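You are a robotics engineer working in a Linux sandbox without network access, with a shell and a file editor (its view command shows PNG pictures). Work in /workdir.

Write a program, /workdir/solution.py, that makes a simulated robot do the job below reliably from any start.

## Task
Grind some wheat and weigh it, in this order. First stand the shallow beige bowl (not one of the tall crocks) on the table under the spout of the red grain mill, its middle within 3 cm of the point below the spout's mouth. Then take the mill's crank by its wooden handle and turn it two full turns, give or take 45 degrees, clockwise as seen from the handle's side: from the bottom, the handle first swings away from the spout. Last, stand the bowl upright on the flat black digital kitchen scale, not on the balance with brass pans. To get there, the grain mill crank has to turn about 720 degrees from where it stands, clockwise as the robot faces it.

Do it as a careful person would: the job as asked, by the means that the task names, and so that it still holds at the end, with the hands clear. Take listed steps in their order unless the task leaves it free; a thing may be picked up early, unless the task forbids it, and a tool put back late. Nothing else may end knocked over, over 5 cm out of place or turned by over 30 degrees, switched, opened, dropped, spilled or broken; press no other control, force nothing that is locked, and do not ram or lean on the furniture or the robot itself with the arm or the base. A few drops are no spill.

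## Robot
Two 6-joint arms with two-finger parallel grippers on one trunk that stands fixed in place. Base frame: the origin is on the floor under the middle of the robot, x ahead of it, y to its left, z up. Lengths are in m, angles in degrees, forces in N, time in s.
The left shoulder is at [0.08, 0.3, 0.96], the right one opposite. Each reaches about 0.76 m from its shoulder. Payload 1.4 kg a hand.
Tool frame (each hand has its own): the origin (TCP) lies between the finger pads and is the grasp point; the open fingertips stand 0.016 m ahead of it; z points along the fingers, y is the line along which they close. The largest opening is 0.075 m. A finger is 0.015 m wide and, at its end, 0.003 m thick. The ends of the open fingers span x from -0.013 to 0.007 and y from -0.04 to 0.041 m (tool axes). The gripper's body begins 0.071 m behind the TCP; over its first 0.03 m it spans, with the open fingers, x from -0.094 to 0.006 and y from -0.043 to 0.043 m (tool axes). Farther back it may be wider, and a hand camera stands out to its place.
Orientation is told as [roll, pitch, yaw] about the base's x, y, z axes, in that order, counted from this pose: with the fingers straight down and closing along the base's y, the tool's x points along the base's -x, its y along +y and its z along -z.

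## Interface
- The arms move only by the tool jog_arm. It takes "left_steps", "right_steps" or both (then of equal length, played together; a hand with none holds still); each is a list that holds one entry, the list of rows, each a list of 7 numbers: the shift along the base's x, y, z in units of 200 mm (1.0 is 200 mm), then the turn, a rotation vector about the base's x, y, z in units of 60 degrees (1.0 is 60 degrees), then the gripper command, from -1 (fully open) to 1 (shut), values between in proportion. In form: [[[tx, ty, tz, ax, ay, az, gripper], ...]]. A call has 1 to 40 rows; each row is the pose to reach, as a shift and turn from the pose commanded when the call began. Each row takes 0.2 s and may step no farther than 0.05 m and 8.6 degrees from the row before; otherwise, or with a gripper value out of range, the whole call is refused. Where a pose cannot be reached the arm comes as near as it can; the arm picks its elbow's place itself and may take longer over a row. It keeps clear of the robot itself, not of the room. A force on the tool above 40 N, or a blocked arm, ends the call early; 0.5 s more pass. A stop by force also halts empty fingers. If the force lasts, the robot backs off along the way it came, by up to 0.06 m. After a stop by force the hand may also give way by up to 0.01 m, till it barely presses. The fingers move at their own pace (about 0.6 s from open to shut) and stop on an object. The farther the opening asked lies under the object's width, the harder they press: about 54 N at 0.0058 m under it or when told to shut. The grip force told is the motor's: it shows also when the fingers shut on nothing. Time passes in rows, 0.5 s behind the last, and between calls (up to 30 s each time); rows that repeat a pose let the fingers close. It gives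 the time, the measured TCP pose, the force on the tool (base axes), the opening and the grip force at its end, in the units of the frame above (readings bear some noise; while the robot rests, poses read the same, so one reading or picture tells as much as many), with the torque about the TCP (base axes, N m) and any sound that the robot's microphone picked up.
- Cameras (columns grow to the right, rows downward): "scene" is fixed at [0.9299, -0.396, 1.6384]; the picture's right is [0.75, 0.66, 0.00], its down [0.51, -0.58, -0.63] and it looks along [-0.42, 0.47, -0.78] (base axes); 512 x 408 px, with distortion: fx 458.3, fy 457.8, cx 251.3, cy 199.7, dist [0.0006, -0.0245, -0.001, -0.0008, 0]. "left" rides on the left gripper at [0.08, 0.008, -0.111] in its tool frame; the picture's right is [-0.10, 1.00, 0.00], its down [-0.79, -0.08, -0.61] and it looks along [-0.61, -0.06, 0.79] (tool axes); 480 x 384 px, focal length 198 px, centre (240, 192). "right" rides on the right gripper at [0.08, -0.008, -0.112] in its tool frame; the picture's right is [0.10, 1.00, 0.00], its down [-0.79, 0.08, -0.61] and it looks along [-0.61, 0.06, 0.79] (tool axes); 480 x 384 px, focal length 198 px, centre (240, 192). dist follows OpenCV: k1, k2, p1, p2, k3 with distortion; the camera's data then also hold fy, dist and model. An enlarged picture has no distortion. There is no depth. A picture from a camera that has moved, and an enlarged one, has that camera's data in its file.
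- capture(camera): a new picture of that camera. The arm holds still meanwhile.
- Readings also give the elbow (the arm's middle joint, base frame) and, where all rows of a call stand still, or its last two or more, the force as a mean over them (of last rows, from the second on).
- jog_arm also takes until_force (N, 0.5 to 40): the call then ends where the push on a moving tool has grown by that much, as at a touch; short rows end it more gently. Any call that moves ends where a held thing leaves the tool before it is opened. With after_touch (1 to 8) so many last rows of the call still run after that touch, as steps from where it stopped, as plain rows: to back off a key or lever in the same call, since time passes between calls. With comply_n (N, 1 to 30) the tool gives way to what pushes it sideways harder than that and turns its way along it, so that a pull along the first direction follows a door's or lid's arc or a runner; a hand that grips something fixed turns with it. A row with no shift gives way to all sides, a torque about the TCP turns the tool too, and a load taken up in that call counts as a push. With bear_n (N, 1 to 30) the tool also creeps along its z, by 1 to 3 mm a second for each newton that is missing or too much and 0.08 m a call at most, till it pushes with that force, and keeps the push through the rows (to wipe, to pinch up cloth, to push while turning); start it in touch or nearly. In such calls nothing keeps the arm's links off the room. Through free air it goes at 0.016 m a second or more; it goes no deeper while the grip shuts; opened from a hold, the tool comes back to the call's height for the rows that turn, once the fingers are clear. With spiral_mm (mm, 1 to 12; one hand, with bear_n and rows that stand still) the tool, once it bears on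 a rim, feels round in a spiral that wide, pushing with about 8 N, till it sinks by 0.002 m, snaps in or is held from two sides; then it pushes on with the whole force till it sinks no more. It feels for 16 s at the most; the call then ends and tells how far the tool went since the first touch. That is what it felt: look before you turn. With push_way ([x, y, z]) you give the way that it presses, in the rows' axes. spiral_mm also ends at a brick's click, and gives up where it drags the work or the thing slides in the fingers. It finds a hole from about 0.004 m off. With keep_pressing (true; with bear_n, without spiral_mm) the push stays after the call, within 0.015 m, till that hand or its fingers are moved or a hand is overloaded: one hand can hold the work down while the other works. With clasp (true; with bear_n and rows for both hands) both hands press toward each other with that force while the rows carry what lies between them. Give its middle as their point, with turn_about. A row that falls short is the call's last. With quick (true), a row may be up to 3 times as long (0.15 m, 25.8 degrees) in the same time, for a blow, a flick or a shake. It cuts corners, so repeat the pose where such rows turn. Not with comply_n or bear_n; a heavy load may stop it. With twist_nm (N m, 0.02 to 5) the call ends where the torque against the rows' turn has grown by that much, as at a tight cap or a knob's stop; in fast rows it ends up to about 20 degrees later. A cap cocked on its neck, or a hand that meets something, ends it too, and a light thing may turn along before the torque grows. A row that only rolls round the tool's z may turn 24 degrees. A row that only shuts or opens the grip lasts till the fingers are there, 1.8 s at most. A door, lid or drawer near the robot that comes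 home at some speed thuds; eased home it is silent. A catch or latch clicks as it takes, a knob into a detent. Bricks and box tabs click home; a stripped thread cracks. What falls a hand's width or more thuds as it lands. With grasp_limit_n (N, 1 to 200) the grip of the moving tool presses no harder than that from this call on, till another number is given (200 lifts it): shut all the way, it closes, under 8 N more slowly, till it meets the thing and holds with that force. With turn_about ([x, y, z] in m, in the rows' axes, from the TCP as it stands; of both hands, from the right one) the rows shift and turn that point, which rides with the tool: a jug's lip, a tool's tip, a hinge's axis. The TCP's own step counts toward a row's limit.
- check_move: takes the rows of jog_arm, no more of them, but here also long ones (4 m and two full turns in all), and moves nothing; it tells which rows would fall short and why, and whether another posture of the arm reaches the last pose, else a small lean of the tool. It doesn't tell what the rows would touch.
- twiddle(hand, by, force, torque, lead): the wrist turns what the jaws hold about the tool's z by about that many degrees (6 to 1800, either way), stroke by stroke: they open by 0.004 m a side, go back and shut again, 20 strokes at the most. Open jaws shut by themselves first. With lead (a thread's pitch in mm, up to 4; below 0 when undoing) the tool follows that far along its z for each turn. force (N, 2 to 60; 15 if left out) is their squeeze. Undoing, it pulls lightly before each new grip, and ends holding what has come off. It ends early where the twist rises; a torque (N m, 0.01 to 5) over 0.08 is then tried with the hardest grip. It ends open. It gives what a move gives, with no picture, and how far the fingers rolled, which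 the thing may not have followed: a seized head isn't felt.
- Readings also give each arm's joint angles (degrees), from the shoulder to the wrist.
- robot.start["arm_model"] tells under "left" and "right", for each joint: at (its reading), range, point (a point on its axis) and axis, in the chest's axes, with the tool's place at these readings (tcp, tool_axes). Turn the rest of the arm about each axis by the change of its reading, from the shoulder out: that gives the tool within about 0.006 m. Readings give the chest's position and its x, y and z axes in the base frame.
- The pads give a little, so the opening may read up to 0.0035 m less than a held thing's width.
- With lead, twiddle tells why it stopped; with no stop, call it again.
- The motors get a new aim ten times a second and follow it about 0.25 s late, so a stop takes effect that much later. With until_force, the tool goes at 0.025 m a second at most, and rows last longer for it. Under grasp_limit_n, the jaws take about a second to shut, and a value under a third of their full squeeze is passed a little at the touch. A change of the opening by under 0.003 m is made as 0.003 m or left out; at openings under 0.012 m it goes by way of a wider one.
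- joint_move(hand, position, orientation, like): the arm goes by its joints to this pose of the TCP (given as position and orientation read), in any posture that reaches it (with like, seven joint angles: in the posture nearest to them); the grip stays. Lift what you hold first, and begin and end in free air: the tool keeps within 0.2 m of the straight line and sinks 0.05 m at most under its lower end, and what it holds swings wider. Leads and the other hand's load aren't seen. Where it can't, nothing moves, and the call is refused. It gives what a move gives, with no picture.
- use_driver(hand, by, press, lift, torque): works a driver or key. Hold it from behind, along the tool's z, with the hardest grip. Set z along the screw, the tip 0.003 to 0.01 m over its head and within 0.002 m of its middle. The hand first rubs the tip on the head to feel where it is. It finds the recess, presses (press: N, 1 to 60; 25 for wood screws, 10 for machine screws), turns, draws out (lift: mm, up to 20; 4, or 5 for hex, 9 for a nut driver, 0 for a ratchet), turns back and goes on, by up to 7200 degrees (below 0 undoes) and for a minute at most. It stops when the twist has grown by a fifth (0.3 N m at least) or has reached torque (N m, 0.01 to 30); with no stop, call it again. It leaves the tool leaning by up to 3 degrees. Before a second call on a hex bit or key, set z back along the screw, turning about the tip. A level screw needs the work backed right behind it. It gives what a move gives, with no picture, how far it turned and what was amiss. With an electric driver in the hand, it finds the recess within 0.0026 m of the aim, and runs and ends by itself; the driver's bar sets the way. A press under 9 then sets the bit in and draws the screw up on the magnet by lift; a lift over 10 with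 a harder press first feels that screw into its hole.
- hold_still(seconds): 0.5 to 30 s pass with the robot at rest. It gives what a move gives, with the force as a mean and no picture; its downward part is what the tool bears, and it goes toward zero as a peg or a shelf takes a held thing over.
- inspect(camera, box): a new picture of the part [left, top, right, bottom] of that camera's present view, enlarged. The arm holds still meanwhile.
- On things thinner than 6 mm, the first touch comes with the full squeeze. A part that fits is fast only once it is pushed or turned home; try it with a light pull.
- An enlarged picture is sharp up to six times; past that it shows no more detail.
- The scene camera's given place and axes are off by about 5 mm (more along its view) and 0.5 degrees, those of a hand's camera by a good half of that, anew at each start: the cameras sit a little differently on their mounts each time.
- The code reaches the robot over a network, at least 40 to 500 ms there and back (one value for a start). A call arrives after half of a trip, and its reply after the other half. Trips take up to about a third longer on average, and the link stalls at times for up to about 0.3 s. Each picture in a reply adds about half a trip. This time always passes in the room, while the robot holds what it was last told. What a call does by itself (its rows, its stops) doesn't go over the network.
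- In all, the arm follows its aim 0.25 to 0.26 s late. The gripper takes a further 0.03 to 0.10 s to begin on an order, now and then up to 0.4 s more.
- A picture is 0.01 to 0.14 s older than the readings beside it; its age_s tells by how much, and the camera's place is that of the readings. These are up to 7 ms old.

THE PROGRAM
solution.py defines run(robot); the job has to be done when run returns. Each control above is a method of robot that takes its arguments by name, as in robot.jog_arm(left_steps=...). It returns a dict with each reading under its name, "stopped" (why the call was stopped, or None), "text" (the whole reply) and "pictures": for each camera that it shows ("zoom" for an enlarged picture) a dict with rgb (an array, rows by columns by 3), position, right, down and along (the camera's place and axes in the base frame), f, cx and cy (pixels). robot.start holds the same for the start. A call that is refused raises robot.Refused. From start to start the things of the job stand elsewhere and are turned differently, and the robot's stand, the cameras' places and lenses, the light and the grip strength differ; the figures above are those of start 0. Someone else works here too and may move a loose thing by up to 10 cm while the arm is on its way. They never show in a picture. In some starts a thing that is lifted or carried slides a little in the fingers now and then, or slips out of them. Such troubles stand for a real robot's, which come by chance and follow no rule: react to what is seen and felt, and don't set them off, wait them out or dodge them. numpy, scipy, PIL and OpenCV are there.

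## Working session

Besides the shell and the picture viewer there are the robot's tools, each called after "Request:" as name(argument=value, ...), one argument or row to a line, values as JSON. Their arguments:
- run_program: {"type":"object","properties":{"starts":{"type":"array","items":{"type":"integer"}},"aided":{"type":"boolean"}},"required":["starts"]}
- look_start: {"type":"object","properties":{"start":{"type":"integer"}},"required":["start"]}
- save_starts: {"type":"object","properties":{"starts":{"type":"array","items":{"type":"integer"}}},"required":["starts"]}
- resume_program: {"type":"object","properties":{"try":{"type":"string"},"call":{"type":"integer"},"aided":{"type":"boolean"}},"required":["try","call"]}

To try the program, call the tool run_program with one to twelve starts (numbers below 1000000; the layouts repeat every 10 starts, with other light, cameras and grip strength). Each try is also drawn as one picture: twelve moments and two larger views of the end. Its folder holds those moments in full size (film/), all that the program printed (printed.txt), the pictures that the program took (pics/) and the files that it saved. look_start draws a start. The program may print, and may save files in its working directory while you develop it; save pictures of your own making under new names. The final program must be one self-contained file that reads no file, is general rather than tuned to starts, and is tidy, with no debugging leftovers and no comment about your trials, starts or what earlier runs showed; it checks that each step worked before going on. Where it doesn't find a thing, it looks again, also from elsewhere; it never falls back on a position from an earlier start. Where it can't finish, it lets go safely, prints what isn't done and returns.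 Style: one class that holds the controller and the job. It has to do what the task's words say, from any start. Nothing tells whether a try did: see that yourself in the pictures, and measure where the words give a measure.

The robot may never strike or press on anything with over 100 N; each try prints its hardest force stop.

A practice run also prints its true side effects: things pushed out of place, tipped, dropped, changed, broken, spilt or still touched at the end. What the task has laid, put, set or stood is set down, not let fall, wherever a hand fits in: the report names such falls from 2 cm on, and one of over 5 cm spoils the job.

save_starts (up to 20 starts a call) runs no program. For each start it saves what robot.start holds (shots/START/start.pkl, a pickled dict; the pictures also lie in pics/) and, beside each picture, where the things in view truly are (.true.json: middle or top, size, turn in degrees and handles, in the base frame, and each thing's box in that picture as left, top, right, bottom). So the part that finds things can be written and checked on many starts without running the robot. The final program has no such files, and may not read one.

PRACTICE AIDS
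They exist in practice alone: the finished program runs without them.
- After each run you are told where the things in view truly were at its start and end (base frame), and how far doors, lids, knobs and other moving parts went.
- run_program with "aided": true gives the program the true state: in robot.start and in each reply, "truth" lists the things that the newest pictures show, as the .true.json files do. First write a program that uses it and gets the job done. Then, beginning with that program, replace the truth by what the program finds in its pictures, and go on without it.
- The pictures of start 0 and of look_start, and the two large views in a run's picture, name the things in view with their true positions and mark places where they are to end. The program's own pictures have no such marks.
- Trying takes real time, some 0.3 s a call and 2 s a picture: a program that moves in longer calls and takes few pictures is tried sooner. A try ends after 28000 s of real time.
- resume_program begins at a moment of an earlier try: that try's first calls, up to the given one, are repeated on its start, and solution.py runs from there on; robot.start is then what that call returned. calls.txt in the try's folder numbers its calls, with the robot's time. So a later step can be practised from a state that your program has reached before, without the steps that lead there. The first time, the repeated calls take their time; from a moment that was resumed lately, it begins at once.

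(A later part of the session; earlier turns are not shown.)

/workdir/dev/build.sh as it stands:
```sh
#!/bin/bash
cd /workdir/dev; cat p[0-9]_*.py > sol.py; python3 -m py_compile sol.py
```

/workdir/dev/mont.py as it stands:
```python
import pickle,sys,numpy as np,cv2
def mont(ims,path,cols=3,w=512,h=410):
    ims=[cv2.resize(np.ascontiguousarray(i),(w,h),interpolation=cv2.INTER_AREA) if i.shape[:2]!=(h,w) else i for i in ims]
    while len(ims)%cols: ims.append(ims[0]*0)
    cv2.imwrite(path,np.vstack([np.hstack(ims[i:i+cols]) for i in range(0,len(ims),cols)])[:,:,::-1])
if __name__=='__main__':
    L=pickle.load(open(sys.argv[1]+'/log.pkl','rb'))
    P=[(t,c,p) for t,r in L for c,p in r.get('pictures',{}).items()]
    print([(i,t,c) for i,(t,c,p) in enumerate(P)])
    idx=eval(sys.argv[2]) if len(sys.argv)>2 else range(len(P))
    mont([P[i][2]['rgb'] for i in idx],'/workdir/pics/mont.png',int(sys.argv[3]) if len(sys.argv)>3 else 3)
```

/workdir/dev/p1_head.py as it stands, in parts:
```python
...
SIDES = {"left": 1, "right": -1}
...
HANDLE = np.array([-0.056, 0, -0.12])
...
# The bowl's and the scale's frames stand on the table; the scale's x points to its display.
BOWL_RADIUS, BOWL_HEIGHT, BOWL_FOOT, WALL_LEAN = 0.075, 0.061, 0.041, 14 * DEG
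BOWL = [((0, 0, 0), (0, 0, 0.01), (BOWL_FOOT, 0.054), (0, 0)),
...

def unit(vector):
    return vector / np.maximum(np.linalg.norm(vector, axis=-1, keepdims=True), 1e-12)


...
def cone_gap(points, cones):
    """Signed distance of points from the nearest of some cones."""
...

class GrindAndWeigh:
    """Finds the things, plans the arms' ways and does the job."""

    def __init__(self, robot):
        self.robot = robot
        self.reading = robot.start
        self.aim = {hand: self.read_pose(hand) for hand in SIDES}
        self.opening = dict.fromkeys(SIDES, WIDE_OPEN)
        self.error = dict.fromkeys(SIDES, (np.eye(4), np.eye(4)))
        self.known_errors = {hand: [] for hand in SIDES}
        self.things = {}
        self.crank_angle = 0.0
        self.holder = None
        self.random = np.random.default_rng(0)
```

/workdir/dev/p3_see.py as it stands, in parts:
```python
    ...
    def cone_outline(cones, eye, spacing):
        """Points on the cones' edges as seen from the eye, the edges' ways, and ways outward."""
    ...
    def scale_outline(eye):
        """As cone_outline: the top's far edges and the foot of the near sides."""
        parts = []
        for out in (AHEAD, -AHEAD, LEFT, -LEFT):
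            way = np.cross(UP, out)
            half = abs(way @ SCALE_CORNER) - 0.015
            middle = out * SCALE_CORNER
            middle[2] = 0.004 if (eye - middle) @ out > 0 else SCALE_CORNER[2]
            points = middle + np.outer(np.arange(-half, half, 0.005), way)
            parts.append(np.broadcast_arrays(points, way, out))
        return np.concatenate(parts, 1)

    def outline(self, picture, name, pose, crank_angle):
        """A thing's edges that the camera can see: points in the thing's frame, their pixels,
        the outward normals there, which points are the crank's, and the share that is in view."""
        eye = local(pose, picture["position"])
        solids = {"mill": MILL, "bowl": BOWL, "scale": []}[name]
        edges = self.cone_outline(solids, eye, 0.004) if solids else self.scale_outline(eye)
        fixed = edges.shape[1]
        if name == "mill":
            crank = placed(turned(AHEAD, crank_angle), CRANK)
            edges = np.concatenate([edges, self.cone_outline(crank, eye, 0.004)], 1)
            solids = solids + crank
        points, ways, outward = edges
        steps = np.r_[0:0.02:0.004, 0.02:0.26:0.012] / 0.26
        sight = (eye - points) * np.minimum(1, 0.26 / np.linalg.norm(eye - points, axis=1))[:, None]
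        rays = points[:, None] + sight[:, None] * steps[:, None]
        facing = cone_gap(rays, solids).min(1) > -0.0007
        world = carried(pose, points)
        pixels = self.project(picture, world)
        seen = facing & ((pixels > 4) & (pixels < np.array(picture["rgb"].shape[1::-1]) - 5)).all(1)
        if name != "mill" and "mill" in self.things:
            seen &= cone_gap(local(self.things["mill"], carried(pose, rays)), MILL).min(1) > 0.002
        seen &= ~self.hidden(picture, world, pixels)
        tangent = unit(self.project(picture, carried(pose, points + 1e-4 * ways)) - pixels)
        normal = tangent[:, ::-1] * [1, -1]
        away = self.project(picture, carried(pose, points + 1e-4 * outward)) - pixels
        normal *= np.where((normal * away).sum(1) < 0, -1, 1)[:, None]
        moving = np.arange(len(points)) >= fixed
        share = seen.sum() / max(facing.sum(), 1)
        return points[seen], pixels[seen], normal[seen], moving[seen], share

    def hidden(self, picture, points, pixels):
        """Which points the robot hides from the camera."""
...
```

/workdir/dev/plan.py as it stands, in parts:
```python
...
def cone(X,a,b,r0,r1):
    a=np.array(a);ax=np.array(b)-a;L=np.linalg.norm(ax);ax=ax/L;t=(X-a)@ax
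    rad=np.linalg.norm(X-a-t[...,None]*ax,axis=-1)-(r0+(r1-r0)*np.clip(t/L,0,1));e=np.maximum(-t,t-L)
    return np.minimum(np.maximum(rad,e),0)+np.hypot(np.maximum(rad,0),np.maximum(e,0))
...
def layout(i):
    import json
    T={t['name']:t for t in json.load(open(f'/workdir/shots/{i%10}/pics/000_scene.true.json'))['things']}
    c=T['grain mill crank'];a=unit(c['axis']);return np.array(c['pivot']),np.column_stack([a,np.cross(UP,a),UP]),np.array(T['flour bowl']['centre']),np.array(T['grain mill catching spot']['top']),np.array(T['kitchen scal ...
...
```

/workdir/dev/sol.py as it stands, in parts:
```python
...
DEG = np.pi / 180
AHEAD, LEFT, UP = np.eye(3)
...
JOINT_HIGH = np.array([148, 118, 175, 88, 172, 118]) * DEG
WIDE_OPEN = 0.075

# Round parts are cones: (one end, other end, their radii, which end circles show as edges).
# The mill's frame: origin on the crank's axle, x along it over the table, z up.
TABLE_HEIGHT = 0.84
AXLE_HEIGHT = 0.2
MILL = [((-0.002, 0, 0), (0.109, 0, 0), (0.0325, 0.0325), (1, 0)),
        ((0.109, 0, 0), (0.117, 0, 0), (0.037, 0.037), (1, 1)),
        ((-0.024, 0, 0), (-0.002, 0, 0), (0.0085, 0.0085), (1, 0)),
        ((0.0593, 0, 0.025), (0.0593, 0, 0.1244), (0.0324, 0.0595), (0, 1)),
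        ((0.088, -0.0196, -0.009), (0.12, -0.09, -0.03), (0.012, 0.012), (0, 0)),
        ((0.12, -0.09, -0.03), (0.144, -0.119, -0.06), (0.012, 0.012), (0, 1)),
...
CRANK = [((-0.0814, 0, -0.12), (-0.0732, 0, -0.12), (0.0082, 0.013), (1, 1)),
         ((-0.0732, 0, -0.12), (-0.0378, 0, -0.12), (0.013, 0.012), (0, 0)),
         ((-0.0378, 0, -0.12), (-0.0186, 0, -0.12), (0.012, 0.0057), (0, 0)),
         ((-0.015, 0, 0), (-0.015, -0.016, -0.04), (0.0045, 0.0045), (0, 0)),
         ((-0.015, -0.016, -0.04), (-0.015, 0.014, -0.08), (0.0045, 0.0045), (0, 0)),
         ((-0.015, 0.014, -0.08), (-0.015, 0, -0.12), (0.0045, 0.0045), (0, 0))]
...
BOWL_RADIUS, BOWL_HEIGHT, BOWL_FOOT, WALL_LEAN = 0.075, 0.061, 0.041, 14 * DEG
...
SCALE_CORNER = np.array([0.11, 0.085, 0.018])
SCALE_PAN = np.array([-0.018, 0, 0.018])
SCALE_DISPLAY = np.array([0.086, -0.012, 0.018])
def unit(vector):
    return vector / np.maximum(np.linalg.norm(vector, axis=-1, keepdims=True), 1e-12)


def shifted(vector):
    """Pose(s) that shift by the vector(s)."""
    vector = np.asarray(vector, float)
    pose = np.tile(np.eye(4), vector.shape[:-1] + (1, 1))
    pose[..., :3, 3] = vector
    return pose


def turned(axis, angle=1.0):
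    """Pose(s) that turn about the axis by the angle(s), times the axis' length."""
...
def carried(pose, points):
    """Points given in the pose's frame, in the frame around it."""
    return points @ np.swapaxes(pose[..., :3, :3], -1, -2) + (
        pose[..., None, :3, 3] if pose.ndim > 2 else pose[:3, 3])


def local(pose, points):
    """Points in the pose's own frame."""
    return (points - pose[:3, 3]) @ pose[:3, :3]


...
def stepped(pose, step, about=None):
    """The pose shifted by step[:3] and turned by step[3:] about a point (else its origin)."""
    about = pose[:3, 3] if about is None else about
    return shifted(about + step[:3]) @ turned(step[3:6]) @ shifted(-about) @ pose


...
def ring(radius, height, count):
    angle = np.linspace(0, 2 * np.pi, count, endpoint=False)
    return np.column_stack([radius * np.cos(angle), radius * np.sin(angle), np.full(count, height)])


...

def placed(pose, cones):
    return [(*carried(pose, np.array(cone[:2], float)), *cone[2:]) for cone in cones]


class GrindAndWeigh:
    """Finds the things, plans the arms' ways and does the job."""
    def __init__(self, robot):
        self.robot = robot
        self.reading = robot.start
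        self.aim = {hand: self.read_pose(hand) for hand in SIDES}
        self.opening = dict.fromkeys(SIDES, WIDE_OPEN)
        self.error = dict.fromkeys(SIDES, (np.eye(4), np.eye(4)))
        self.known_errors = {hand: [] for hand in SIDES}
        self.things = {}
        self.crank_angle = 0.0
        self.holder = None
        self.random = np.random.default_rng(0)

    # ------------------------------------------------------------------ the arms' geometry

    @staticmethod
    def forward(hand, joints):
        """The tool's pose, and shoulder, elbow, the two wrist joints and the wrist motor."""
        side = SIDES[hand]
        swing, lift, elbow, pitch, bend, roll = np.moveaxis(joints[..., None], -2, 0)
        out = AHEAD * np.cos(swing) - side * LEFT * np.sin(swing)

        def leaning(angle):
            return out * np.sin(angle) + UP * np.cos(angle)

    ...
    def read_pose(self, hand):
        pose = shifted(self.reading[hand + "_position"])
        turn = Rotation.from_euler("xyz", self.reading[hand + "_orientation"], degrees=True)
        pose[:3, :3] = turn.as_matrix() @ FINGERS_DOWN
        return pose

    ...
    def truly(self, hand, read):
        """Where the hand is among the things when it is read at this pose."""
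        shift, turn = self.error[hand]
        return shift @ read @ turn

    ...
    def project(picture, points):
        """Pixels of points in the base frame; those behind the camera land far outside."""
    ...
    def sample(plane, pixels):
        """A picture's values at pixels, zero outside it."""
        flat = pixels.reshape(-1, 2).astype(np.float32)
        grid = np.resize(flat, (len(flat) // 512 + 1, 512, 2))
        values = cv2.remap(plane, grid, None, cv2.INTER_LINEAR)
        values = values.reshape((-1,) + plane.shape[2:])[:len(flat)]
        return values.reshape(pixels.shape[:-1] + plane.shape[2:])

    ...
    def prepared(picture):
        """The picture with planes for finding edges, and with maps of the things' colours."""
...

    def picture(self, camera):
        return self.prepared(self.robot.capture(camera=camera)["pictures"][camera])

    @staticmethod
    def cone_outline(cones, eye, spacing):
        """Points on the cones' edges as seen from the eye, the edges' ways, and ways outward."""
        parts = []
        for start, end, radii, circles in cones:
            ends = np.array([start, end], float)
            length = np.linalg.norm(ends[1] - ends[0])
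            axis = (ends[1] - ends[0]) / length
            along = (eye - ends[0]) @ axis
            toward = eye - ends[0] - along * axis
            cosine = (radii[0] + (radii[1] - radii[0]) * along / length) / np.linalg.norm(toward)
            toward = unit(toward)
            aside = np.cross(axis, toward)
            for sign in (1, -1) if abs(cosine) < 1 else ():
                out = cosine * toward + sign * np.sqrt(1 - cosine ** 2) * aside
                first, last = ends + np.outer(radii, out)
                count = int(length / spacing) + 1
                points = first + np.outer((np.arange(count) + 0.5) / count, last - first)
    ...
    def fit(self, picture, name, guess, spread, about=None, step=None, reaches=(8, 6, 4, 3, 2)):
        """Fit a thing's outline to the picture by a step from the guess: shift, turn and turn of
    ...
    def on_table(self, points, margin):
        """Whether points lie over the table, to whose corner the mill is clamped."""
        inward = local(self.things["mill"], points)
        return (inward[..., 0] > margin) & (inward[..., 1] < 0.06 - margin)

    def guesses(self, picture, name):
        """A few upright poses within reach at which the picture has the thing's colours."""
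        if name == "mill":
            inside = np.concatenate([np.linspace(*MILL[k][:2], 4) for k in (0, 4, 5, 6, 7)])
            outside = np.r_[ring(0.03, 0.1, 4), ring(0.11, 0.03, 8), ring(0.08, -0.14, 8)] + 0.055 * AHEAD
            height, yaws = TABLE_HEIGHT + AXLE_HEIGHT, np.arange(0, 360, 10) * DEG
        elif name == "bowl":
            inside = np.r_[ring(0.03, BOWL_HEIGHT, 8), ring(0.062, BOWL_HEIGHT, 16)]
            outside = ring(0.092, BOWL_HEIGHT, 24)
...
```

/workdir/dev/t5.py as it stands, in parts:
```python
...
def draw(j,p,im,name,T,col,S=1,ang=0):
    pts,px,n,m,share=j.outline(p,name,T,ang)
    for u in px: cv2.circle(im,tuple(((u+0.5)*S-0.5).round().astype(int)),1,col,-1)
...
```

```bash
cd /workdir/dev; export OMP_NUM_THREADS=1; python3 - <<'EOF'
import re
s=open('p3_see.py').read()
a=s.index('    def picture(self, camera):');b=s.index('    @staticmethod\n    def cone_outline')
s=s[:a]+'''    def picture(self, camera):
        """A new picture, with the camera put where it is believed to be."""
        picture = self.prepared(self.robot.capture(camera=camera)["pictures"][camera])
        if camera == "scene":
            return dict(picture, position=picture["position"] + self.scene_shift)
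        read = self.read_pose(camera)
        half = self.reading[camera + "_grip_width"] / 2
        gripper = np.zeros(picture["rgb"].shape[:2], np.float32)
        for part in (PALM, FINGER + half * LEFT, (FINGER + half * LEFT) * [1, -1, 1]):
            self.paint(gripper, self.project(picture, carried(read, part)), 1)
        change = self.truly(camera, read) @ np.linalg.inv(read)
        axes = {name: change[:3, :3] @ picture[name] for name in ("right", "down", "along")}
        return dict(picture, **axes, position=carried(change, picture["position"]), hand=camera,
                    gripper=cv2.dilate(gripper, np.ones((11, 11))))

    @staticmethod
    def paint(canvas, pixels, value):
        cv2.fillConvexPoly(canvas, cv2.convexHull(np.round(pixels).astype(np.int32)), value)

'''+s[b:]
a=s.index('    def guesses(')
s=s[:a]+'''    def mill_overlaps(self, picture, poses):
        """How well the mill's red parts, drawn at each pose, cover what is red in the picture."""
        parts = [corners(*MILL_FOOT)] + [cone_points(cone) for cone in MILL + CRANK[3:]]
        red = [1] + [int(cone not in (MILL_CAP, HOPPER)) for cone in MILL] + [1] * 3
        middles = np.array([part.mean(0) for part in parts])
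        bounds = np.cumsum([0] + [len(part) for part in parts])
        overlaps = []
        for pose, pixels in zip(poses, self.project(picture, carried(poses, np.concatenate(parts)))):
            canvas = np.zeros(picture["mill"].shape, np.float32)
            for k in np.argsort(-np.linalg.norm(middles - local(pose, picture["position"]), axis=1)):
                self.paint(canvas, pixels[bounds[k]:bounds[k + 1]], red[k])
            overlaps.append(np.vdot(canvas, picture["mill"]) - 0.5 * cv2.countNonZero(canvas))
        return np.array(overlaps)

    def guesses(self, picture, name):
        """A few upright poses within reach at which the picture has the thing's colours."""
        height = TABLE_HEIGHT
        if name == "mill":
            inside = np.concatenate([np.linspace(*MILL[k][:2], 4) for k in (6, 0, 4, 5, 7)])
            outside = np.r_[ring(0.03, 0.1, 4), ring(0.11, 0.03, 8), ring(0.08, -0.14, 8)] + 0.055 * AHEAD
            height, yaws = TABLE_HEIGHT + AXLE_HEIGHT, np.arange(-100, 101, 8) * DEG
        elif name == "bowl":
            inside = np.r_[ring(0.03, BOWL_HEIGHT, 8), ring(0.062, BOWL_HEIGHT, 16)]
            outside, yaws = ring(0.092, BOWL_HEIGHT, 24), np.zeros(1)
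        else:
            border = ring(1, 0, 24) / abs(ring(1, 0, 24)).max(1, keepdims=True)
            inside = np.r_[0.5 * border[::3], border] * (SCALE_CORNER - 0.015) + 0.015 * UP
            outside, yaws = border * (SCALE_CORNER + 0.02) + 0.01 * UP, np.arange(0, 180, 10) * DEG
        places = np.mgrid[0:1.1:0.008, -1.1:1.1:0.008, height:height + 1].reshape(3, -1).T
        places = places[np.hypot(places[:, 0] - 0.06, abs(places[:, 1]) - 0.3) < 1.0]
        if name != "mill":
            places = places[self.on_table(places, 0.04)]
        nearby = cv2.dilate(picture[name], np.ones((25, 25)))
        places = places[self.sample(nearby, self.project(picture, places + inside.mean(0) * UP)) > 0.7]
        if len(places) == 0:
            return []
        scores = np.zeros((len(yaws), len(places)))
        for row, yaw in zip(scores, yaws):
            for probes, sign in ((inside, 1), (outside, -1)):
                pixels = self.project(picture, places[:, None] + carried(turned(UP, yaw), probes))
                row += sign * self.sample(picture[name], pixels).mean(1)
        yaw, place = np.unravel_index(np.argsort(-scores, axis=None)[:1200], scores.shape)
        poses = shifted(places[place]) @ turned(UP, yaws[yaw])
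        if name == "mill":
            poses = poses[np.argsort(-self.mill_overlaps(picture, poses))]
        guesses = []
        while len(guesses) < 5 and len(poses):
            guesses.append(poses[0])
            poses = poses[(np.linalg.norm(poses[:, :3, 3] - poses[0, :3, 3], axis=1) > 0.025)
                          | (poses[:, :3, 0] @ poses[0, :3, 0] < np.cos(12 * DEG))]
        return guesses

    def locate(self, picture, name):
        """Look for a thing anywhere in the picture, and note its pose if it is there."""
        tilt = (3 if "hand" in picture else 0.5) * DEG
        spread = np.array([0.02, 0.02, 0.015, tilt, tilt, 10 * DEG, 2 * DEG])
        fits = [(*self.fit(picture, name, guess, spread), guess) for guess in self.guesses(picture, name)]
        fits = [fit for fit in fits if fit[0] > 0.65 and abs(fit[1][2]) < 0.04]
        if not fits:
            return False
        self.last_match, step, guess = max(fits, key=lambda fit: fit[0])
        pose = stepped(guess, step)
        self.last_dz = step[2]
        if name == "mill":
            self.scene_shift = self.scene_shift - step[2] * UP * ("hand" not in picture)
            sight = UP
        else:
            sight = pose[:3, 3] - picture["position"]
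        pose = shifted(pose[:3, 3] - sight * step[2] / sight[2]) @ turned(UP, np.arctan2(pose[1, 0], pose[0, 0]))
        if name == "scale":
            ends = carried(pose @ turned(UP, np.array([0, np.pi])), SCALE_DISPLAY + ring(0.008, 0, 8))
            colour = np.median(self.sample(picture["planes"], self.project(picture, ends)), axis=1)
            paleness = colour @ [1, -2, 1]
            pose = pose @ turned(UP, np.pi * paleness.argmax())
        self.things[name] = pose
        return True

'''
open('p3_see.py','w').write(s)
s=open('p1_head.py').read()
s=s.replace('''WIDE_OPEN = 0.075
''','''WIDE_OPEN = 0.075
FINGER = np.array([(0.008, 0, 0.017), (-0.004, 0.004, 0.017), (0.008, 0, -0.06),
                   (-0.094, 0, -0.055), (0.008, 0.032, -0.055), (-0.094, 0.032, -0.055)])
PALM = np.array([(x, y, z) for x in (0.01, -0.094) for y in (-0.05, 0.05) for z in (-0.058, -0.12)])
''')
s=s.replace('''MILL = [((-0.002, 0, 0), (0.109, 0, 0), (0.0325, 0.0325), (1, 0)),
        ((0.109, 0, 0), (0.117, 0, 0), (0.037, 0.037), (1, 1)),
        ((-0.024, 0, 0), (-0.002, 0, 0), (0.0085, 0.0085), (1, 0)),
        ((0.0593, 0, 0.025), (0.0593, 0, 0.1244), (0.0324, 0.0595), (0, 1)),
''','''MILL_CAP = ((0.109, 0, 0), (0.117, 0, 0), (0.037, 0.037), (1, 1))
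HOPPER = ((0.0593, 0, 0.025), (0.0593, 0, 0.1244), (0.0324, 0.0595), (0, 1))
MILL_FOOT = ((-0.005, -0.032, -0.21), (0.08, 0.032, -0.187))
MILL = [((-0.002, 0, 0), (0.109, 0, 0), (0.0325, 0.0325), (1, 0)), MILL_CAP,
        ((-0.024, 0, 0), (-0.002, 0, 0), (0.0085, 0.0085), (1, 0)), HOPPER,
''')
s=s.replace("(-0.015, 0.014, -0.08)","(-0.015, 0.016, -0.079)")
s=s.replace('''def placed(''','''def corners(low, high):
    return np.array(np.meshgrid(*zip(low, high))).reshape(3, -1).T


def cone_points(cone):
    """Points round both ends of a cone."""
    axis = unit(np.subtract(cone[1], cone[0]))
    aside = unit(np.cross(axis, LEFT))
    out = ring(1, 0, 10) @ np.array([aside, np.cross(axis, aside), axis])
    return np.concatenate([end + radius * out for end, radius in zip(cone[:2], cone[2])])


def placed(''')
s=s.replace("        self.things = {}\n","        self.things = {}\n        self.scene_shift = np.zeros(3)\n")
open('p1_head.py','w').write(s)
EOF
cat > t4.py <<'EOF'
import sys,time,pickle,types
from sol import *
from plan import layout
from multiprocessing import Pool
def fake(i):
    s=pickle.load(open(f'../shots/{i}/start.pkl','rb'));return GrindAndWeigh(types.SimpleNamespace(start=s,capture=lambda camera:s))
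def one(i):
    j=fake(i)
    piv,M,b,spot,pan=layout(i);out=[];t=time.time();e0=np.zeros(3)
    for n,X,loc in(('mill',piv,0*UP),('bowl',b-[0,0,.031],0*UP),('scale',pan,SCALE_PAN)):
        if (n=="mill" or "mill" in j.things) and j.locate(j.picture('scene'),n):
            T=j.things[n];e=(carried(T,loc)-X)*1000;yaw=np.degrees(np.arctan2(*(M.T@T[:3,0])[1::-1]))
            out.append([j.last_match,*(e-e0)[:2],yaw*(n!='bowl'),j.last_dz*1000])
            if n=='mill': e0=e
        else: out.append([0,99,99,99,0])
    return np.array(out),time.time()-t
if __name__=='__main__':
    idx=eval(sys.argv[1]);res=Pool(2).map(one,idx);A=np.array([r[0] for r in res]);np.set_printoptions(suppress=True,linewidth=200)
    print('time',np.mean([r[1] for r in res]));print('median',np.median(A,0).round(2).tolist());print('median abs',np.median(abs(A),0).round(2).tolist());print('p90',np.percentile(abs(A),90,axis=0).round(2).tolist())
    for i,a in zip(idx,A):
        if a[:,0].min()<0.75 or abs(a[0,1:3]).max()>25 or abs(a[1:,1:3]).max()>10 or abs(a[:,3]).max()>3: print(i,a.round(2).tolist())
EOF
./build.sh; time python3 t4.py 'range(80)'
```

```text
time 1.2008896797895432
median [[0.91, 2.99, -2.54, -0.08, 5.78], [0.96, -3.46, 2.69, 0.0, 0.49], [0.99, -2.31, 3.38, 0.13, -21.25]]
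median abs [[0.91, 4.73, 5.26, 0.31, 6.45], [0.96, 3.46, 3.32, 0.0, 3.48], [0.99, 3.35, 4.35, 0.27, 21.25]]
p90 [[0.94, 12.47, 13.67, 0.84, 15.42], [1.0, 6.24, 7.52, 0.0, 10.4], [1.0, 8.85, 10.83, 0.63, 30.6]]
14 [[0.88, 10.34, -11.17, -1.65, 15.4], [0.94, -10.78, -1.96, 0.0, 1.81], [1.0, -6.94, 4.86, -0.79, -28.24]]
23 [[0.91, -2.39, -0.72, -0.04, -10.32], [0.94, -0.08, 4.4, 0.0, 0.45], [0.0, 99.0, 99.0, 99.0, 0.0]]
24 [[0.91, 1.17, -12.42, 0.57, 14.27], [0.96, -4.22, 8.82, 0.0, -5.38], [1.0, 0.37, 10.4, -0.16, -29.82]]
25 [[0.9, 9.34, 6.43, 0.67, -6.04], [0.97, 0.25, 6.22, 0.0, -3.67], [1.0, 12.06, 15.23, 0.28, -20.82]]
26 [[0.92, 14.15, -17.05, -1.71, 18.41], [0.96, -9.64, 7.05, 0.0, -5.56], [1.0, -7.29, 12.76, -0.68, -30.21]]
29 [[0.92, 5.82, -0.01, -0.76, 12.83], [0.98, -3.65, 3.58, 0.0, -1.09], [0.0, 99.0, 99.0, 99.0, 0.0]]
35 [[0.9, 17.85, 3.66, -0.72, -2.5], [0.94, -7.5, -8.34, 0.0, 18.08], [0.74, -11.41, -7.81, -0.69, -9.04]]
36 [[0.9, -6.57, -11.47, -0.03, 13.68], [0.97, -1.66, 8.23, 0.0, -7.75], [0.99, 1.2, 11.28, 0.54, -32.71]]
39 [[0.89, -8.41, -9.78, 0.48, 10.28], [0.96, -3.25, 7.49, 0.0, -6.04], [1.0, -0.13, 10.77, 0.18, -27.07]]
41 [[0.92, 1.16, 12.9, 0.25, 8.65], [0.95, -4.3, 2.06, -0.0, -0.39], [0.99, -4.03, 10.32, -0.21, -24.38]]
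54 [[0.9, -2.18, 1.5, -0.16, 5.6], [0.96, -6.8, 4.84, 0.0, -3.93], [0.99, -1.35, 11.6, -0.18, -3.6]]
66 [[0.88, 7.87, -23.54, -1.32, 4.47], [0.96, -4.38, 11.46, 0.0, -3.72], [1.0, -2.72, 15.18, -0.09, -30.49]]
76 [[0.91, 3.86, -6.09, -0.06, 6.9], [0.99, -5.3, 8.87, 0.0, -5.24], [1.0, -3.56, 12.81, -0.44, -27.73]]
real	0m48.683s
user	1m34.807s
sys	0m0.776s
```

```bash
cd /workdir/dev; export OMP_NUM_THREADS=1; sed -i 's/HOPPER = .*/HOPPER = ((0.06, 0, 0.025), (0.06, 0, 0.1255), (0.033, 0.0603), (0, 1))/' p1_head.py; sed -i 's/middle = out \* SCALE_CORNER$/middle = out * (SCALE_CORNER - 0.0025)/' p3_see.py; ./build.sh; python3 t4.py 'range(80)'; python3 - <<'EOF'
import sys;sys.path.insert(0,'/workdir/dev')
from t4 import *
from t5 import draw
from mont import mont
ims=[]
for i in (23,35,29,26):
    j=fake(i);j.locate(j.picture('scene'),'mill');p=j.picture('scene');im=cv2.resize(p['rgb'],None,fx=2,fy=2)
    for n in('bowl','scale'):
        if j.locate(p,n): draw(j,p,im,n,j.things[n],(0,255,0),2)
    if 'scale' in j.things:
        for u in j.project(p,carried(j.things['scale'],SCALE_DISPLAY+ring(.008,0,8))): cv2.circle(im,tuple((u*2).astype(int)),1,(255,0,0),-1)
    ims.append(im)
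mont(ims,'/workdir/pics/mont.png',2,900,717)
EOF
```

```text
time 1.1868259459733963
median [[0.91, 1.79, -0.41, -0.04, 1.55], [0.96, -2.42, 1.21, 0.0, 3.63], [0.99, -1.84, 0.36, 0.12, -0.51]]
median abs [[0.91, 4.77, 4.46, 0.29, 5.39], [0.96, 2.5, 2.63, 0.0, 4.16], [0.99, 2.97, 3.25, 0.29, 4.77]]
p90 [[0.94, 11.41, 12.51, 0.96, 12.53], [1.0, 4.68, 5.69, 0.0, 12.55], [1.0, 7.69, 7.9, 0.63, 11.56]]
25 [[0.92, 5.3, 4.35, 0.79, -9.44], [0.97, 2.01, 5.07, 0.0, 0.18], [1.0, 12.53, 13.76, 0.24, -3.83]]
26 [[0.91, 14.33, -12.47, -1.5, 15.17], [0.96, -9.09, 4.64, 0.0, -2.56], [1.0, -7.83, 10.01, -0.75, -9.21]]
35 [[0.9, 20.38, 9.37, -0.62, -6.47], [0.94, -6.94, -10.39, 0.0, 20.56], [0.71, -10.96, -9.3, -0.44, 11.14]]
54 [[0.87, -5.26, -0.15, -0.13, 3.04], [0.96, -5.0, 3.78, 0.0, -1.41], [0.99, -0.81, 10.53, -0.14, 9.65]]
66 [[0.89, 8.08, -17.36, -0.99, 1.13], [0.94, -3.69, 8.26, 0.0, -1.04], [1.0, -3.34, 11.42, -0.19, -11.05]]
69 [[0.89, 1.12, 1.46, 0.26, 5.24], [0.96, 0.13, 5.54, 0.0, 2.12], [0.72, -3.17, 2.4, 0.43, -28.43]]
```

View /workdir/pics/mont.png

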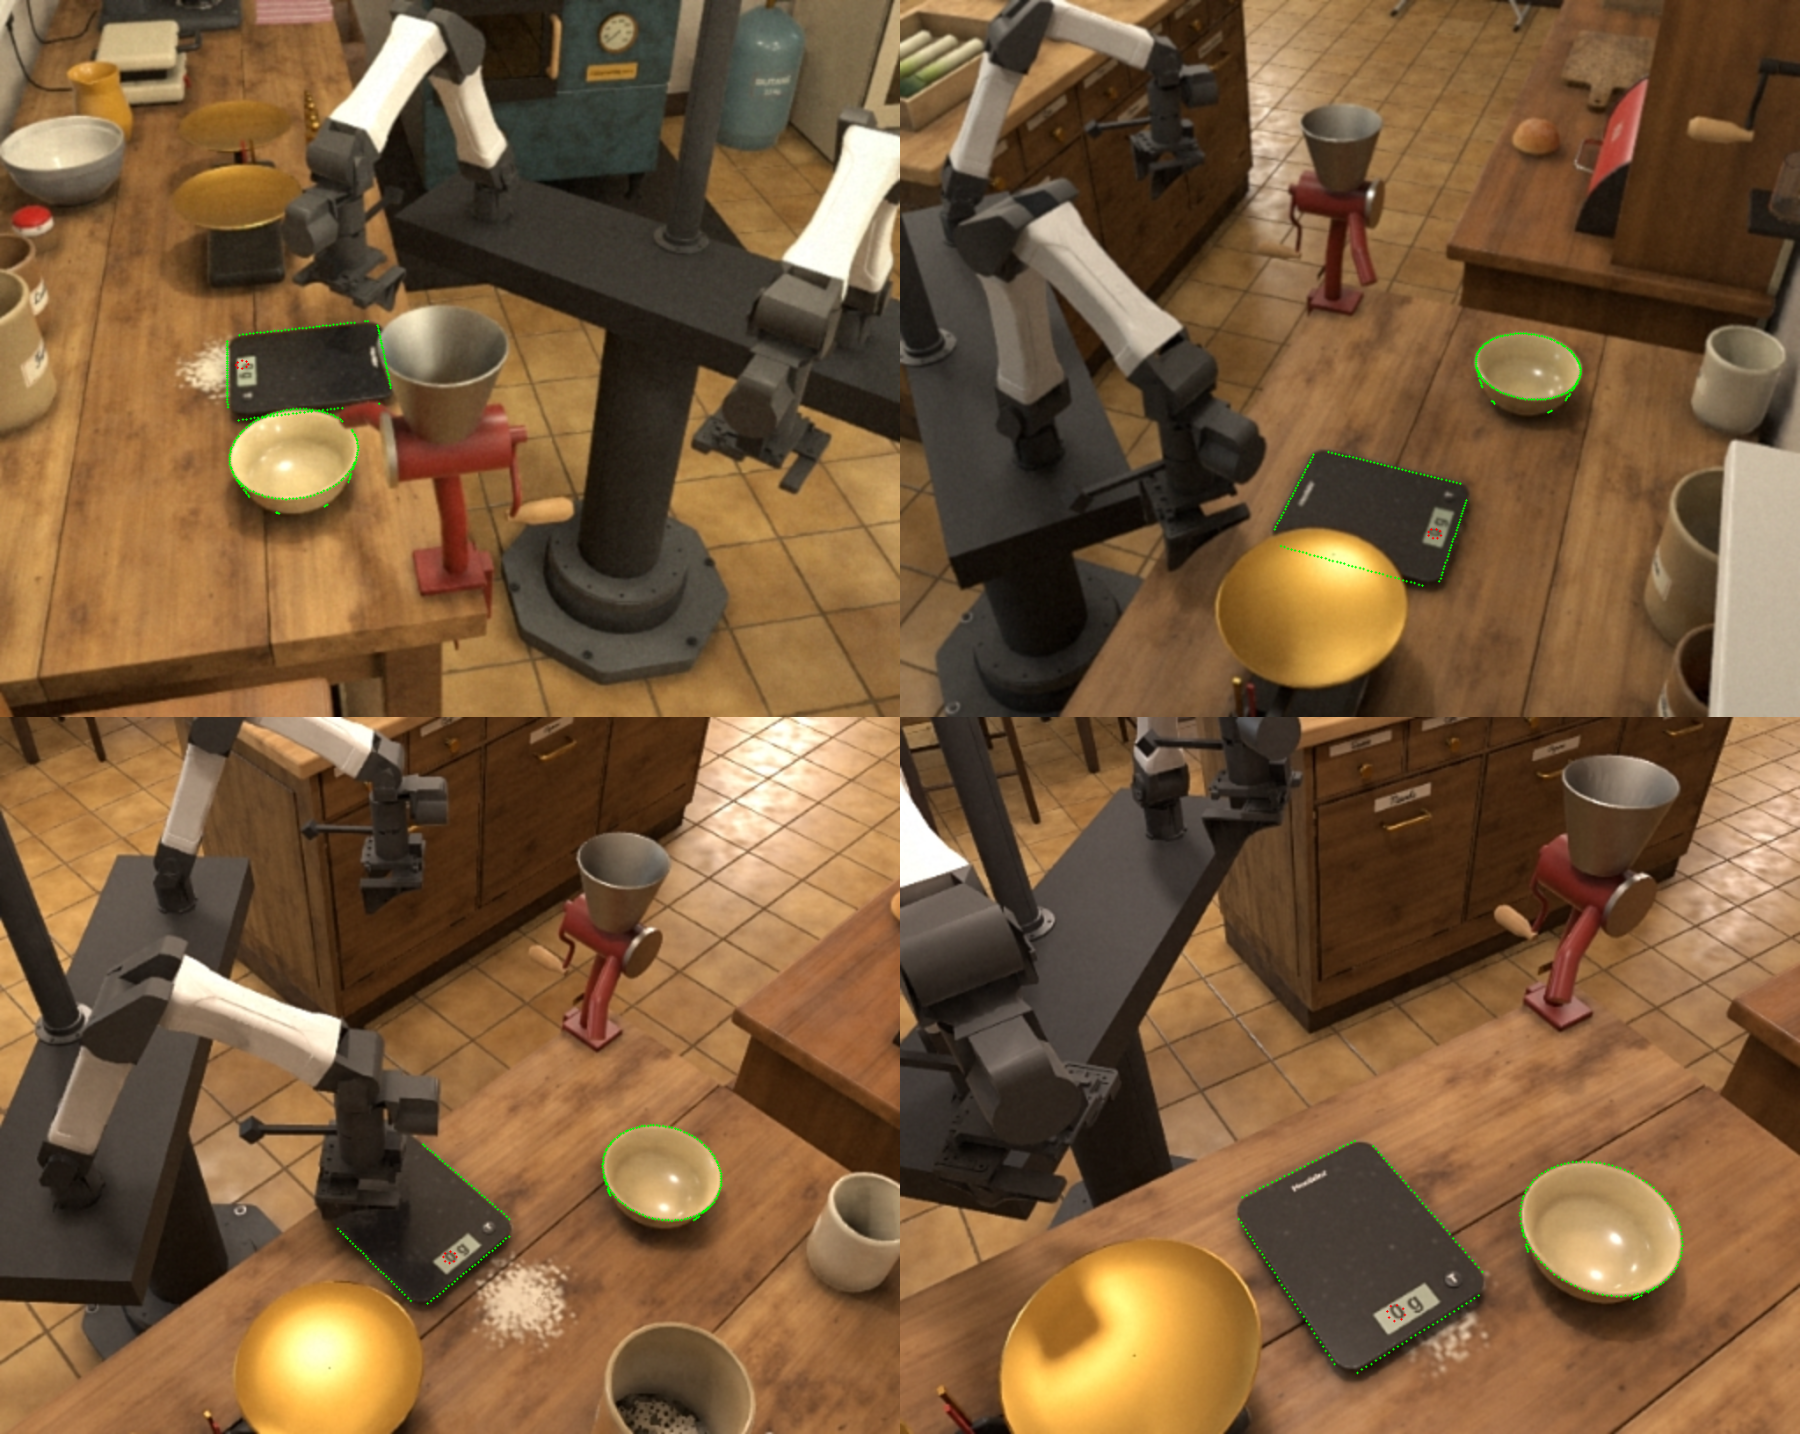

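```bash
cd /workdir/dev; export OMP_NUM_THREADS=1; python3 - <<'EOF'
from t4 import *
def ground(i,u,v,z):
    j=fake(i);p=j.picture('scene');piv,M,*_=layout(i)
    d=p['along']+p['right']*(u-p['cx'])/p['f']+p['down']*(v-p['cy'])/p['f'];X=p['position']+d*(z-p['position'][2])/d[2];return ((X-piv)@M).round(2)
k=512/900
print('island floor corner',ground(26,410*k,311*k,0),ground(29,345*k,305*k,0),'island top corner',ground(29,305*k,55*k,0.9),'far',ground(29,695*k,105*k,0))
print('counter corner',ground(29,735*k,298*k,0.9),ground(35,550*k,245*k,0.9))
print('crocks',ground(29,865*k,580*k,0.84),ground(29,680*k,690*k,0.9),ground(35,835*k,410*k,0.84),ground(23,10*k,410*k,0.84))
EOF
```

```text
island floor corner [-0.88  0.18 -1.04] [-0.92  0.23 -1.04] island top corner [-0.76  0.09 -0.14] far [-0.86  1.73 -1.04]
counter corner [ 0.21  0.15 -0.14] [ 0.22  0.15 -0.14]
crocks [ 0.58 -0.08 -0.2 ] [ 0.52 -0.39 -0.14] [ 0.7  -0.06 -0.2 ] [ 0.57 -0.35 -0.2 ]
```

```bash
cd /workdir/dev; export OMP_NUM_THREADS=1; python3 - <<'EOF'
s=open('p3_see.py').read()
a=s.index('    @staticmethod\n    def scale_outline');b=s.index('    def outline(')
s=s[:a]+'''    @staticmethod
    def hull_outline(surface, eye, spacing):
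        """As cone_outline, for the silhouette of a convex thing given by points on its surface."""
        along = unit(surface.mean(0) - eye)
        aside = unit(np.cross(along, [0.01, 0, 1]))
        rays = (surface - eye) @ np.array([aside, np.cross(along, aside), along]).T
        loop = surface[cv2.convexHull(np.float32(rays[:, :2] / rays[:, 2:]), returnPoints=False)[:, 0]]
        loop = np.r_[loop, loop[:1]]
        length = np.r_[0, np.linalg.norm(np.diff(loop, axis=0), axis=1).cumsum()]
        points = np.column_stack([np.interp(np.arange(0, length[-1], spacing), length, column)
                                  for column in loop.T])
        ways = unit(np.roll(points, -1, 0) - np.roll(points, 1, 0))
        return np.array([points, ways, unit(points - surface.mean(0))])

'''+s[b:]
a=s.index('        solids = {"mill": MILL');b=s.index('        points, ways, outward = edges')
s=s[:a]+'''        crank = placed(turned(AHEAD, crank_angle), CRANK)
        if name == "mill":
            edges = [self.cone_outline(cones, eye, 0.004) for cones in (MILL, crank)]
        elif name == "bowl":
            edges = [self.hull_outline(BOWL_SURFACE, eye, 0.005)]
            rim = ring(BOWL_RADIUS, BOWL_HEIGHT - 0.001, 90)
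            out = unit(rim * [1, 1, 0])
            near = ((eye - rim) * (out - WALL_LEAN * UP)).sum(1) > 0.03
            edges.append(np.array([rim, np.cross(UP, out), out])[:, near])
        else:
            edges = [self.hull_outline(SCALE_SURFACE, eye, 0.005)]
        fixed = edges[0].shape[1] if name == "mill" else np.inf
        edges = np.concatenate(edges, 1)
        solids = MILL + crank if name == "mill" else []
'''+s[b:]
s=s.replace('''        seen &= ~self.hidden(picture, world, pixels)
''','''        if name == "scale":
            seen &= self.sample(picture["brass"], pixels) < 0.5
            if "bowl" in self.things:
                seen &= cone_gap(local(self.things["bowl"], carried(pose, rays)), BOWL_BULK).min(1) > 0.004
        seen &= ~self.hidden(picture, world, pixels)
''')
open('p3_see.py','w').write(s)
s=open('p1_head.py').read()
a=s.index('BOWL_RADIUS, BOWL_HEIGHT');b=s.index('def unit(')
s=s[:a]+'''BOWL_RADIUS, BOWL_HEIGHT, WALL_LEAN = 0.075, 0.061, 15 * DEG
BOWL_PROFILE = [(0.041, 0), (0.054, 0.01), (0.0635, 0.022), (0.0695, 0.04), (BOWL_RADIUS, 0.06)]
BOWL_BULK = [((0, 0, 0), (0, 0, BOWL_HEIGHT), (0.058, BOWL_RADIUS), (0, 0))]
SCALE_CORNER = np.array([0.11, 0.085, 0.018])
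SCALE_PAN = np.array([-0.016, 0, 0.018])
SCALE_DISPLAY = np.array([0.086, -0.004, 0.018])

# Boxes to keep out of: the robot's own, and in the mill's frame the table, whatever stands at
# the back of it, and whatever adjoins its end.
TRUNK = [((-0.07, -0.45, 0), (0.16, 0.45, 0.86)), ((-0.07, -0.025, 0), (-0.02, 0.025, 2))]
TABLE = ((0.005, -3, -2), (2, 0.07, -AXLE_HEIGHT))
SURROUNDINGS = [((0.49, -3, -2), (2, 3, 0.05)), ((0.15, 0.1, -2), (2, 3, 0.3))]


'''+s[b:]
s=s.replace('''class GrindAndWeigh:''','''BOWL_SURFACE = np.concatenate([ring(radius, height, 72) for radius, height in BOWL_PROFILE])
SCALE_SURFACE = np.concatenate([corner + ring(0.012, 0, 16) for corner in corners(
    (0.013, 0.013, 0) - SCALE_CORNER * [1, 1, -0.2], SCALE_CORNER - (0.013, 0.013, 0.001))])

# Pinches of the bowl's wall, by style (which finger is inside, how far the hand leans) and place
# round the rim. The hand comes and goes along the middle line of its three-cornered fingers.
PINCH_OPENING = 0.045
PINCHES = (turned(UP, np.arange(0, 360, 5) * DEG) @ shifted([BOWL_RADIUS - 0.002, 0, BOWL_HEIGHT])
           @ turned(LEFT, WALL_LEAN) @ shifted(-0.008 * UP) @ turned(unit(AHEAD + LEFT), np.pi)
           @ np.array([[turned(UP, flip) @ turned(LEFT, -lean * DEG) @ shifted(0.005 * AHEAD)]
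                       for flip in (0, np.pi) for lean in range(5, 66, 10)]))
OFF_THE_RIM = turned(LEFT, 22 * DEG) @ shifted(-0.08 * UP) @ turned(LEFT, -22 * DEG)

# Grips of the crank's handle from its free end, with the crank at the bottom.
HANDLE_IN_HAND = np.array([-0.012, 0, -0.01])
HANDLE_GRIPS = np.array([shifted(HANDLE) @ turned(AHEAD, roll * DEG) @ turned(LEFT, (90 + lean) * DEG)
                         @ shifted(-HANDLE_IN_HAND)
                         for roll in range(0, 360, 10) for lean in range(-20, 41, 10)])
OFF_THE_HANDLE = shifted(-0.065 * AHEAD)
FULL_TURNS = 720 * DEG


class GrindAndWeigh:''')
s=s.replace("        self.known_errors = {hand: [] for hand in SIDES}\n","        self.lead = dict.fromkeys(SIDES, np.zeros(6))\n")
s=s.replace("        self.holder = None\n","        self.beyond_scale = []\n        self.parked = set()\n")
open('p1_head.py','w').write(s)
EOF
./build.sh; python3 t4.py 'range(80)'
```

```text
time 1.0230295777320861
median [[0.91, 1.79, -0.41, -0.04, 1.55], [0.96, -2.46, 0.93, 0.0, 1.35], [0.97, -0.3, 0.12, 0.14, -11.76]]
median abs [[0.91, 4.77, 4.46, 0.29, 5.39], [0.96, 2.5, 2.59, 0.0, 2.86], [0.97, 1.86, 3.28, 0.31, 11.76]]
p90 [[0.94, 11.41, 12.51, 0.96, 12.53], [0.98, 5.07, 5.86, 0.0, 9.9], [1.0, 6.72, 7.76, 0.65, 21.68]]
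25 [[0.92, 5.3, 4.35, 0.79, -9.44], [0.98, 1.37, 4.14, 0.0, -2.62], [0.97, 12.95, 11.33, 0.2, -12.76]]
29 [[0.91, 6.48, 5.43, -0.66, 8.04], [0.94, -12.68, -292.17, 0.0, 14.84], [0.98, 0.88, 2.63, 0.12, -29.37]]
35 [[0.9, 20.38, 9.37, -0.62, -6.47], [0.94, -6.11, -9.45, 0.0, 14.87], [0.94, -10.78, -11.6, -0.72, 3.1]]
66 [[0.89, 8.08, -17.36, -0.99, 1.13], [0.96, -3.42, 8.97, 0.0, -3.28], [0.96, -1.96, 10.67, -0.1, -19.17]]
```

```bash
cd /workdir/dev; export OMP_NUM_THREADS=1; cat > t8.py <<'EOF'
from t4 import *
def one(i):
    j=fake(i);piv,M,b,spot,pan=layout(i);j.locate(j.picture('scene'),'mill');p=j.picture('scene');out=[]
    for name,X in(('bowl',b),('scale',pan)):
      for g in j.guesses(p,name):
        m,st=j.fit(p,name,g,np.array([0.02, 0.02, 0.015, .5*DEG,.5*DEG, 10 * DEG, 2 * DEG]));T=stepped(g,st)
        ins=np.r_[ring(0.02, BOWL_HEIGHT, 8),ring(0.04, BOWL_HEIGHT, 12), ring(0.062, BOWL_HEIGHT, 16)] if name=='bowl' else np.mgrid[-.09:.091:.03,-.06:.061:.03,.018:1].reshape(3,-1).T
        px=j.project(p,carried(T,ins));out.append((name=='bowl',i,np.linalg.norm((T[:3,3]-X)[:2])<0.045,m,j.sample(p[name],px).mean(),np.median(j.sample(p['planes'],px)[:,0])/.4-np.median(p['planes'][...,0])/.4,st[2],j.outline(p,name,T,0)[4]))
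    return out
if __name__=='__main__':
    A=np.concatenate(Pool(2).map(one,range(80)));np.set_printoptions(suppress=True,linewidth=200,precision=2)
    for k in(1,0):
        B=A[(A[:,0]==k)&(A[:,3]>0.62)];G=np.array([max(B[(B[:,1]==i)&(B[:,2]==1)].tolist(),key=lambda r:r[3]) for i in range(80)])
        print(np.percentile(G[:,3:],[0,5,50,100],axis=0));print(B[B[:,2]==0][:,[1,3,4,5,6,7]])
EOF
python3 t8.py
```

```text
[[ 0.88  0.84  0.33 -0.01  0.92]
 [ 0.91  0.86  0.38 -0.01  0.97]
 [ 0.96  0.95  0.5   0.    1.  ]
 [ 1.    1.    0.72  0.01  1.  ]]
[[25.    0.64  0.56 -0.81  0.01  1.  ]
 [29.    0.91  0.75 -0.27  0.02  0.59]
 [29.    0.94  0.76 -0.3   0.01  0.56]
 [37.    0.82  0.9   0.09  0.02  0.85]
 [37.    0.84  0.9   0.09  0.02  0.85]
 [37.    0.77  0.89  0.09  0.03  0.84]]Traceback (most recent call last):
  File "/workdir/dev/t8.py", line 13, in <module>
    B=A[(A[:,0]==k)&(A[:,3]>0.62)];G=np.array([max(B[(B[:,1]==i)&(B[:,2]==1)].tolist(),key=lambda r:r[3]) for i in range(80)])
                                               ~~~^^^^^^^^^^^^^^^^^^^^^^^^^^^^^^^^^^^^^^^^^^^^^^^^^^^^^^^
ValueError: max() iterable argument is empty
```

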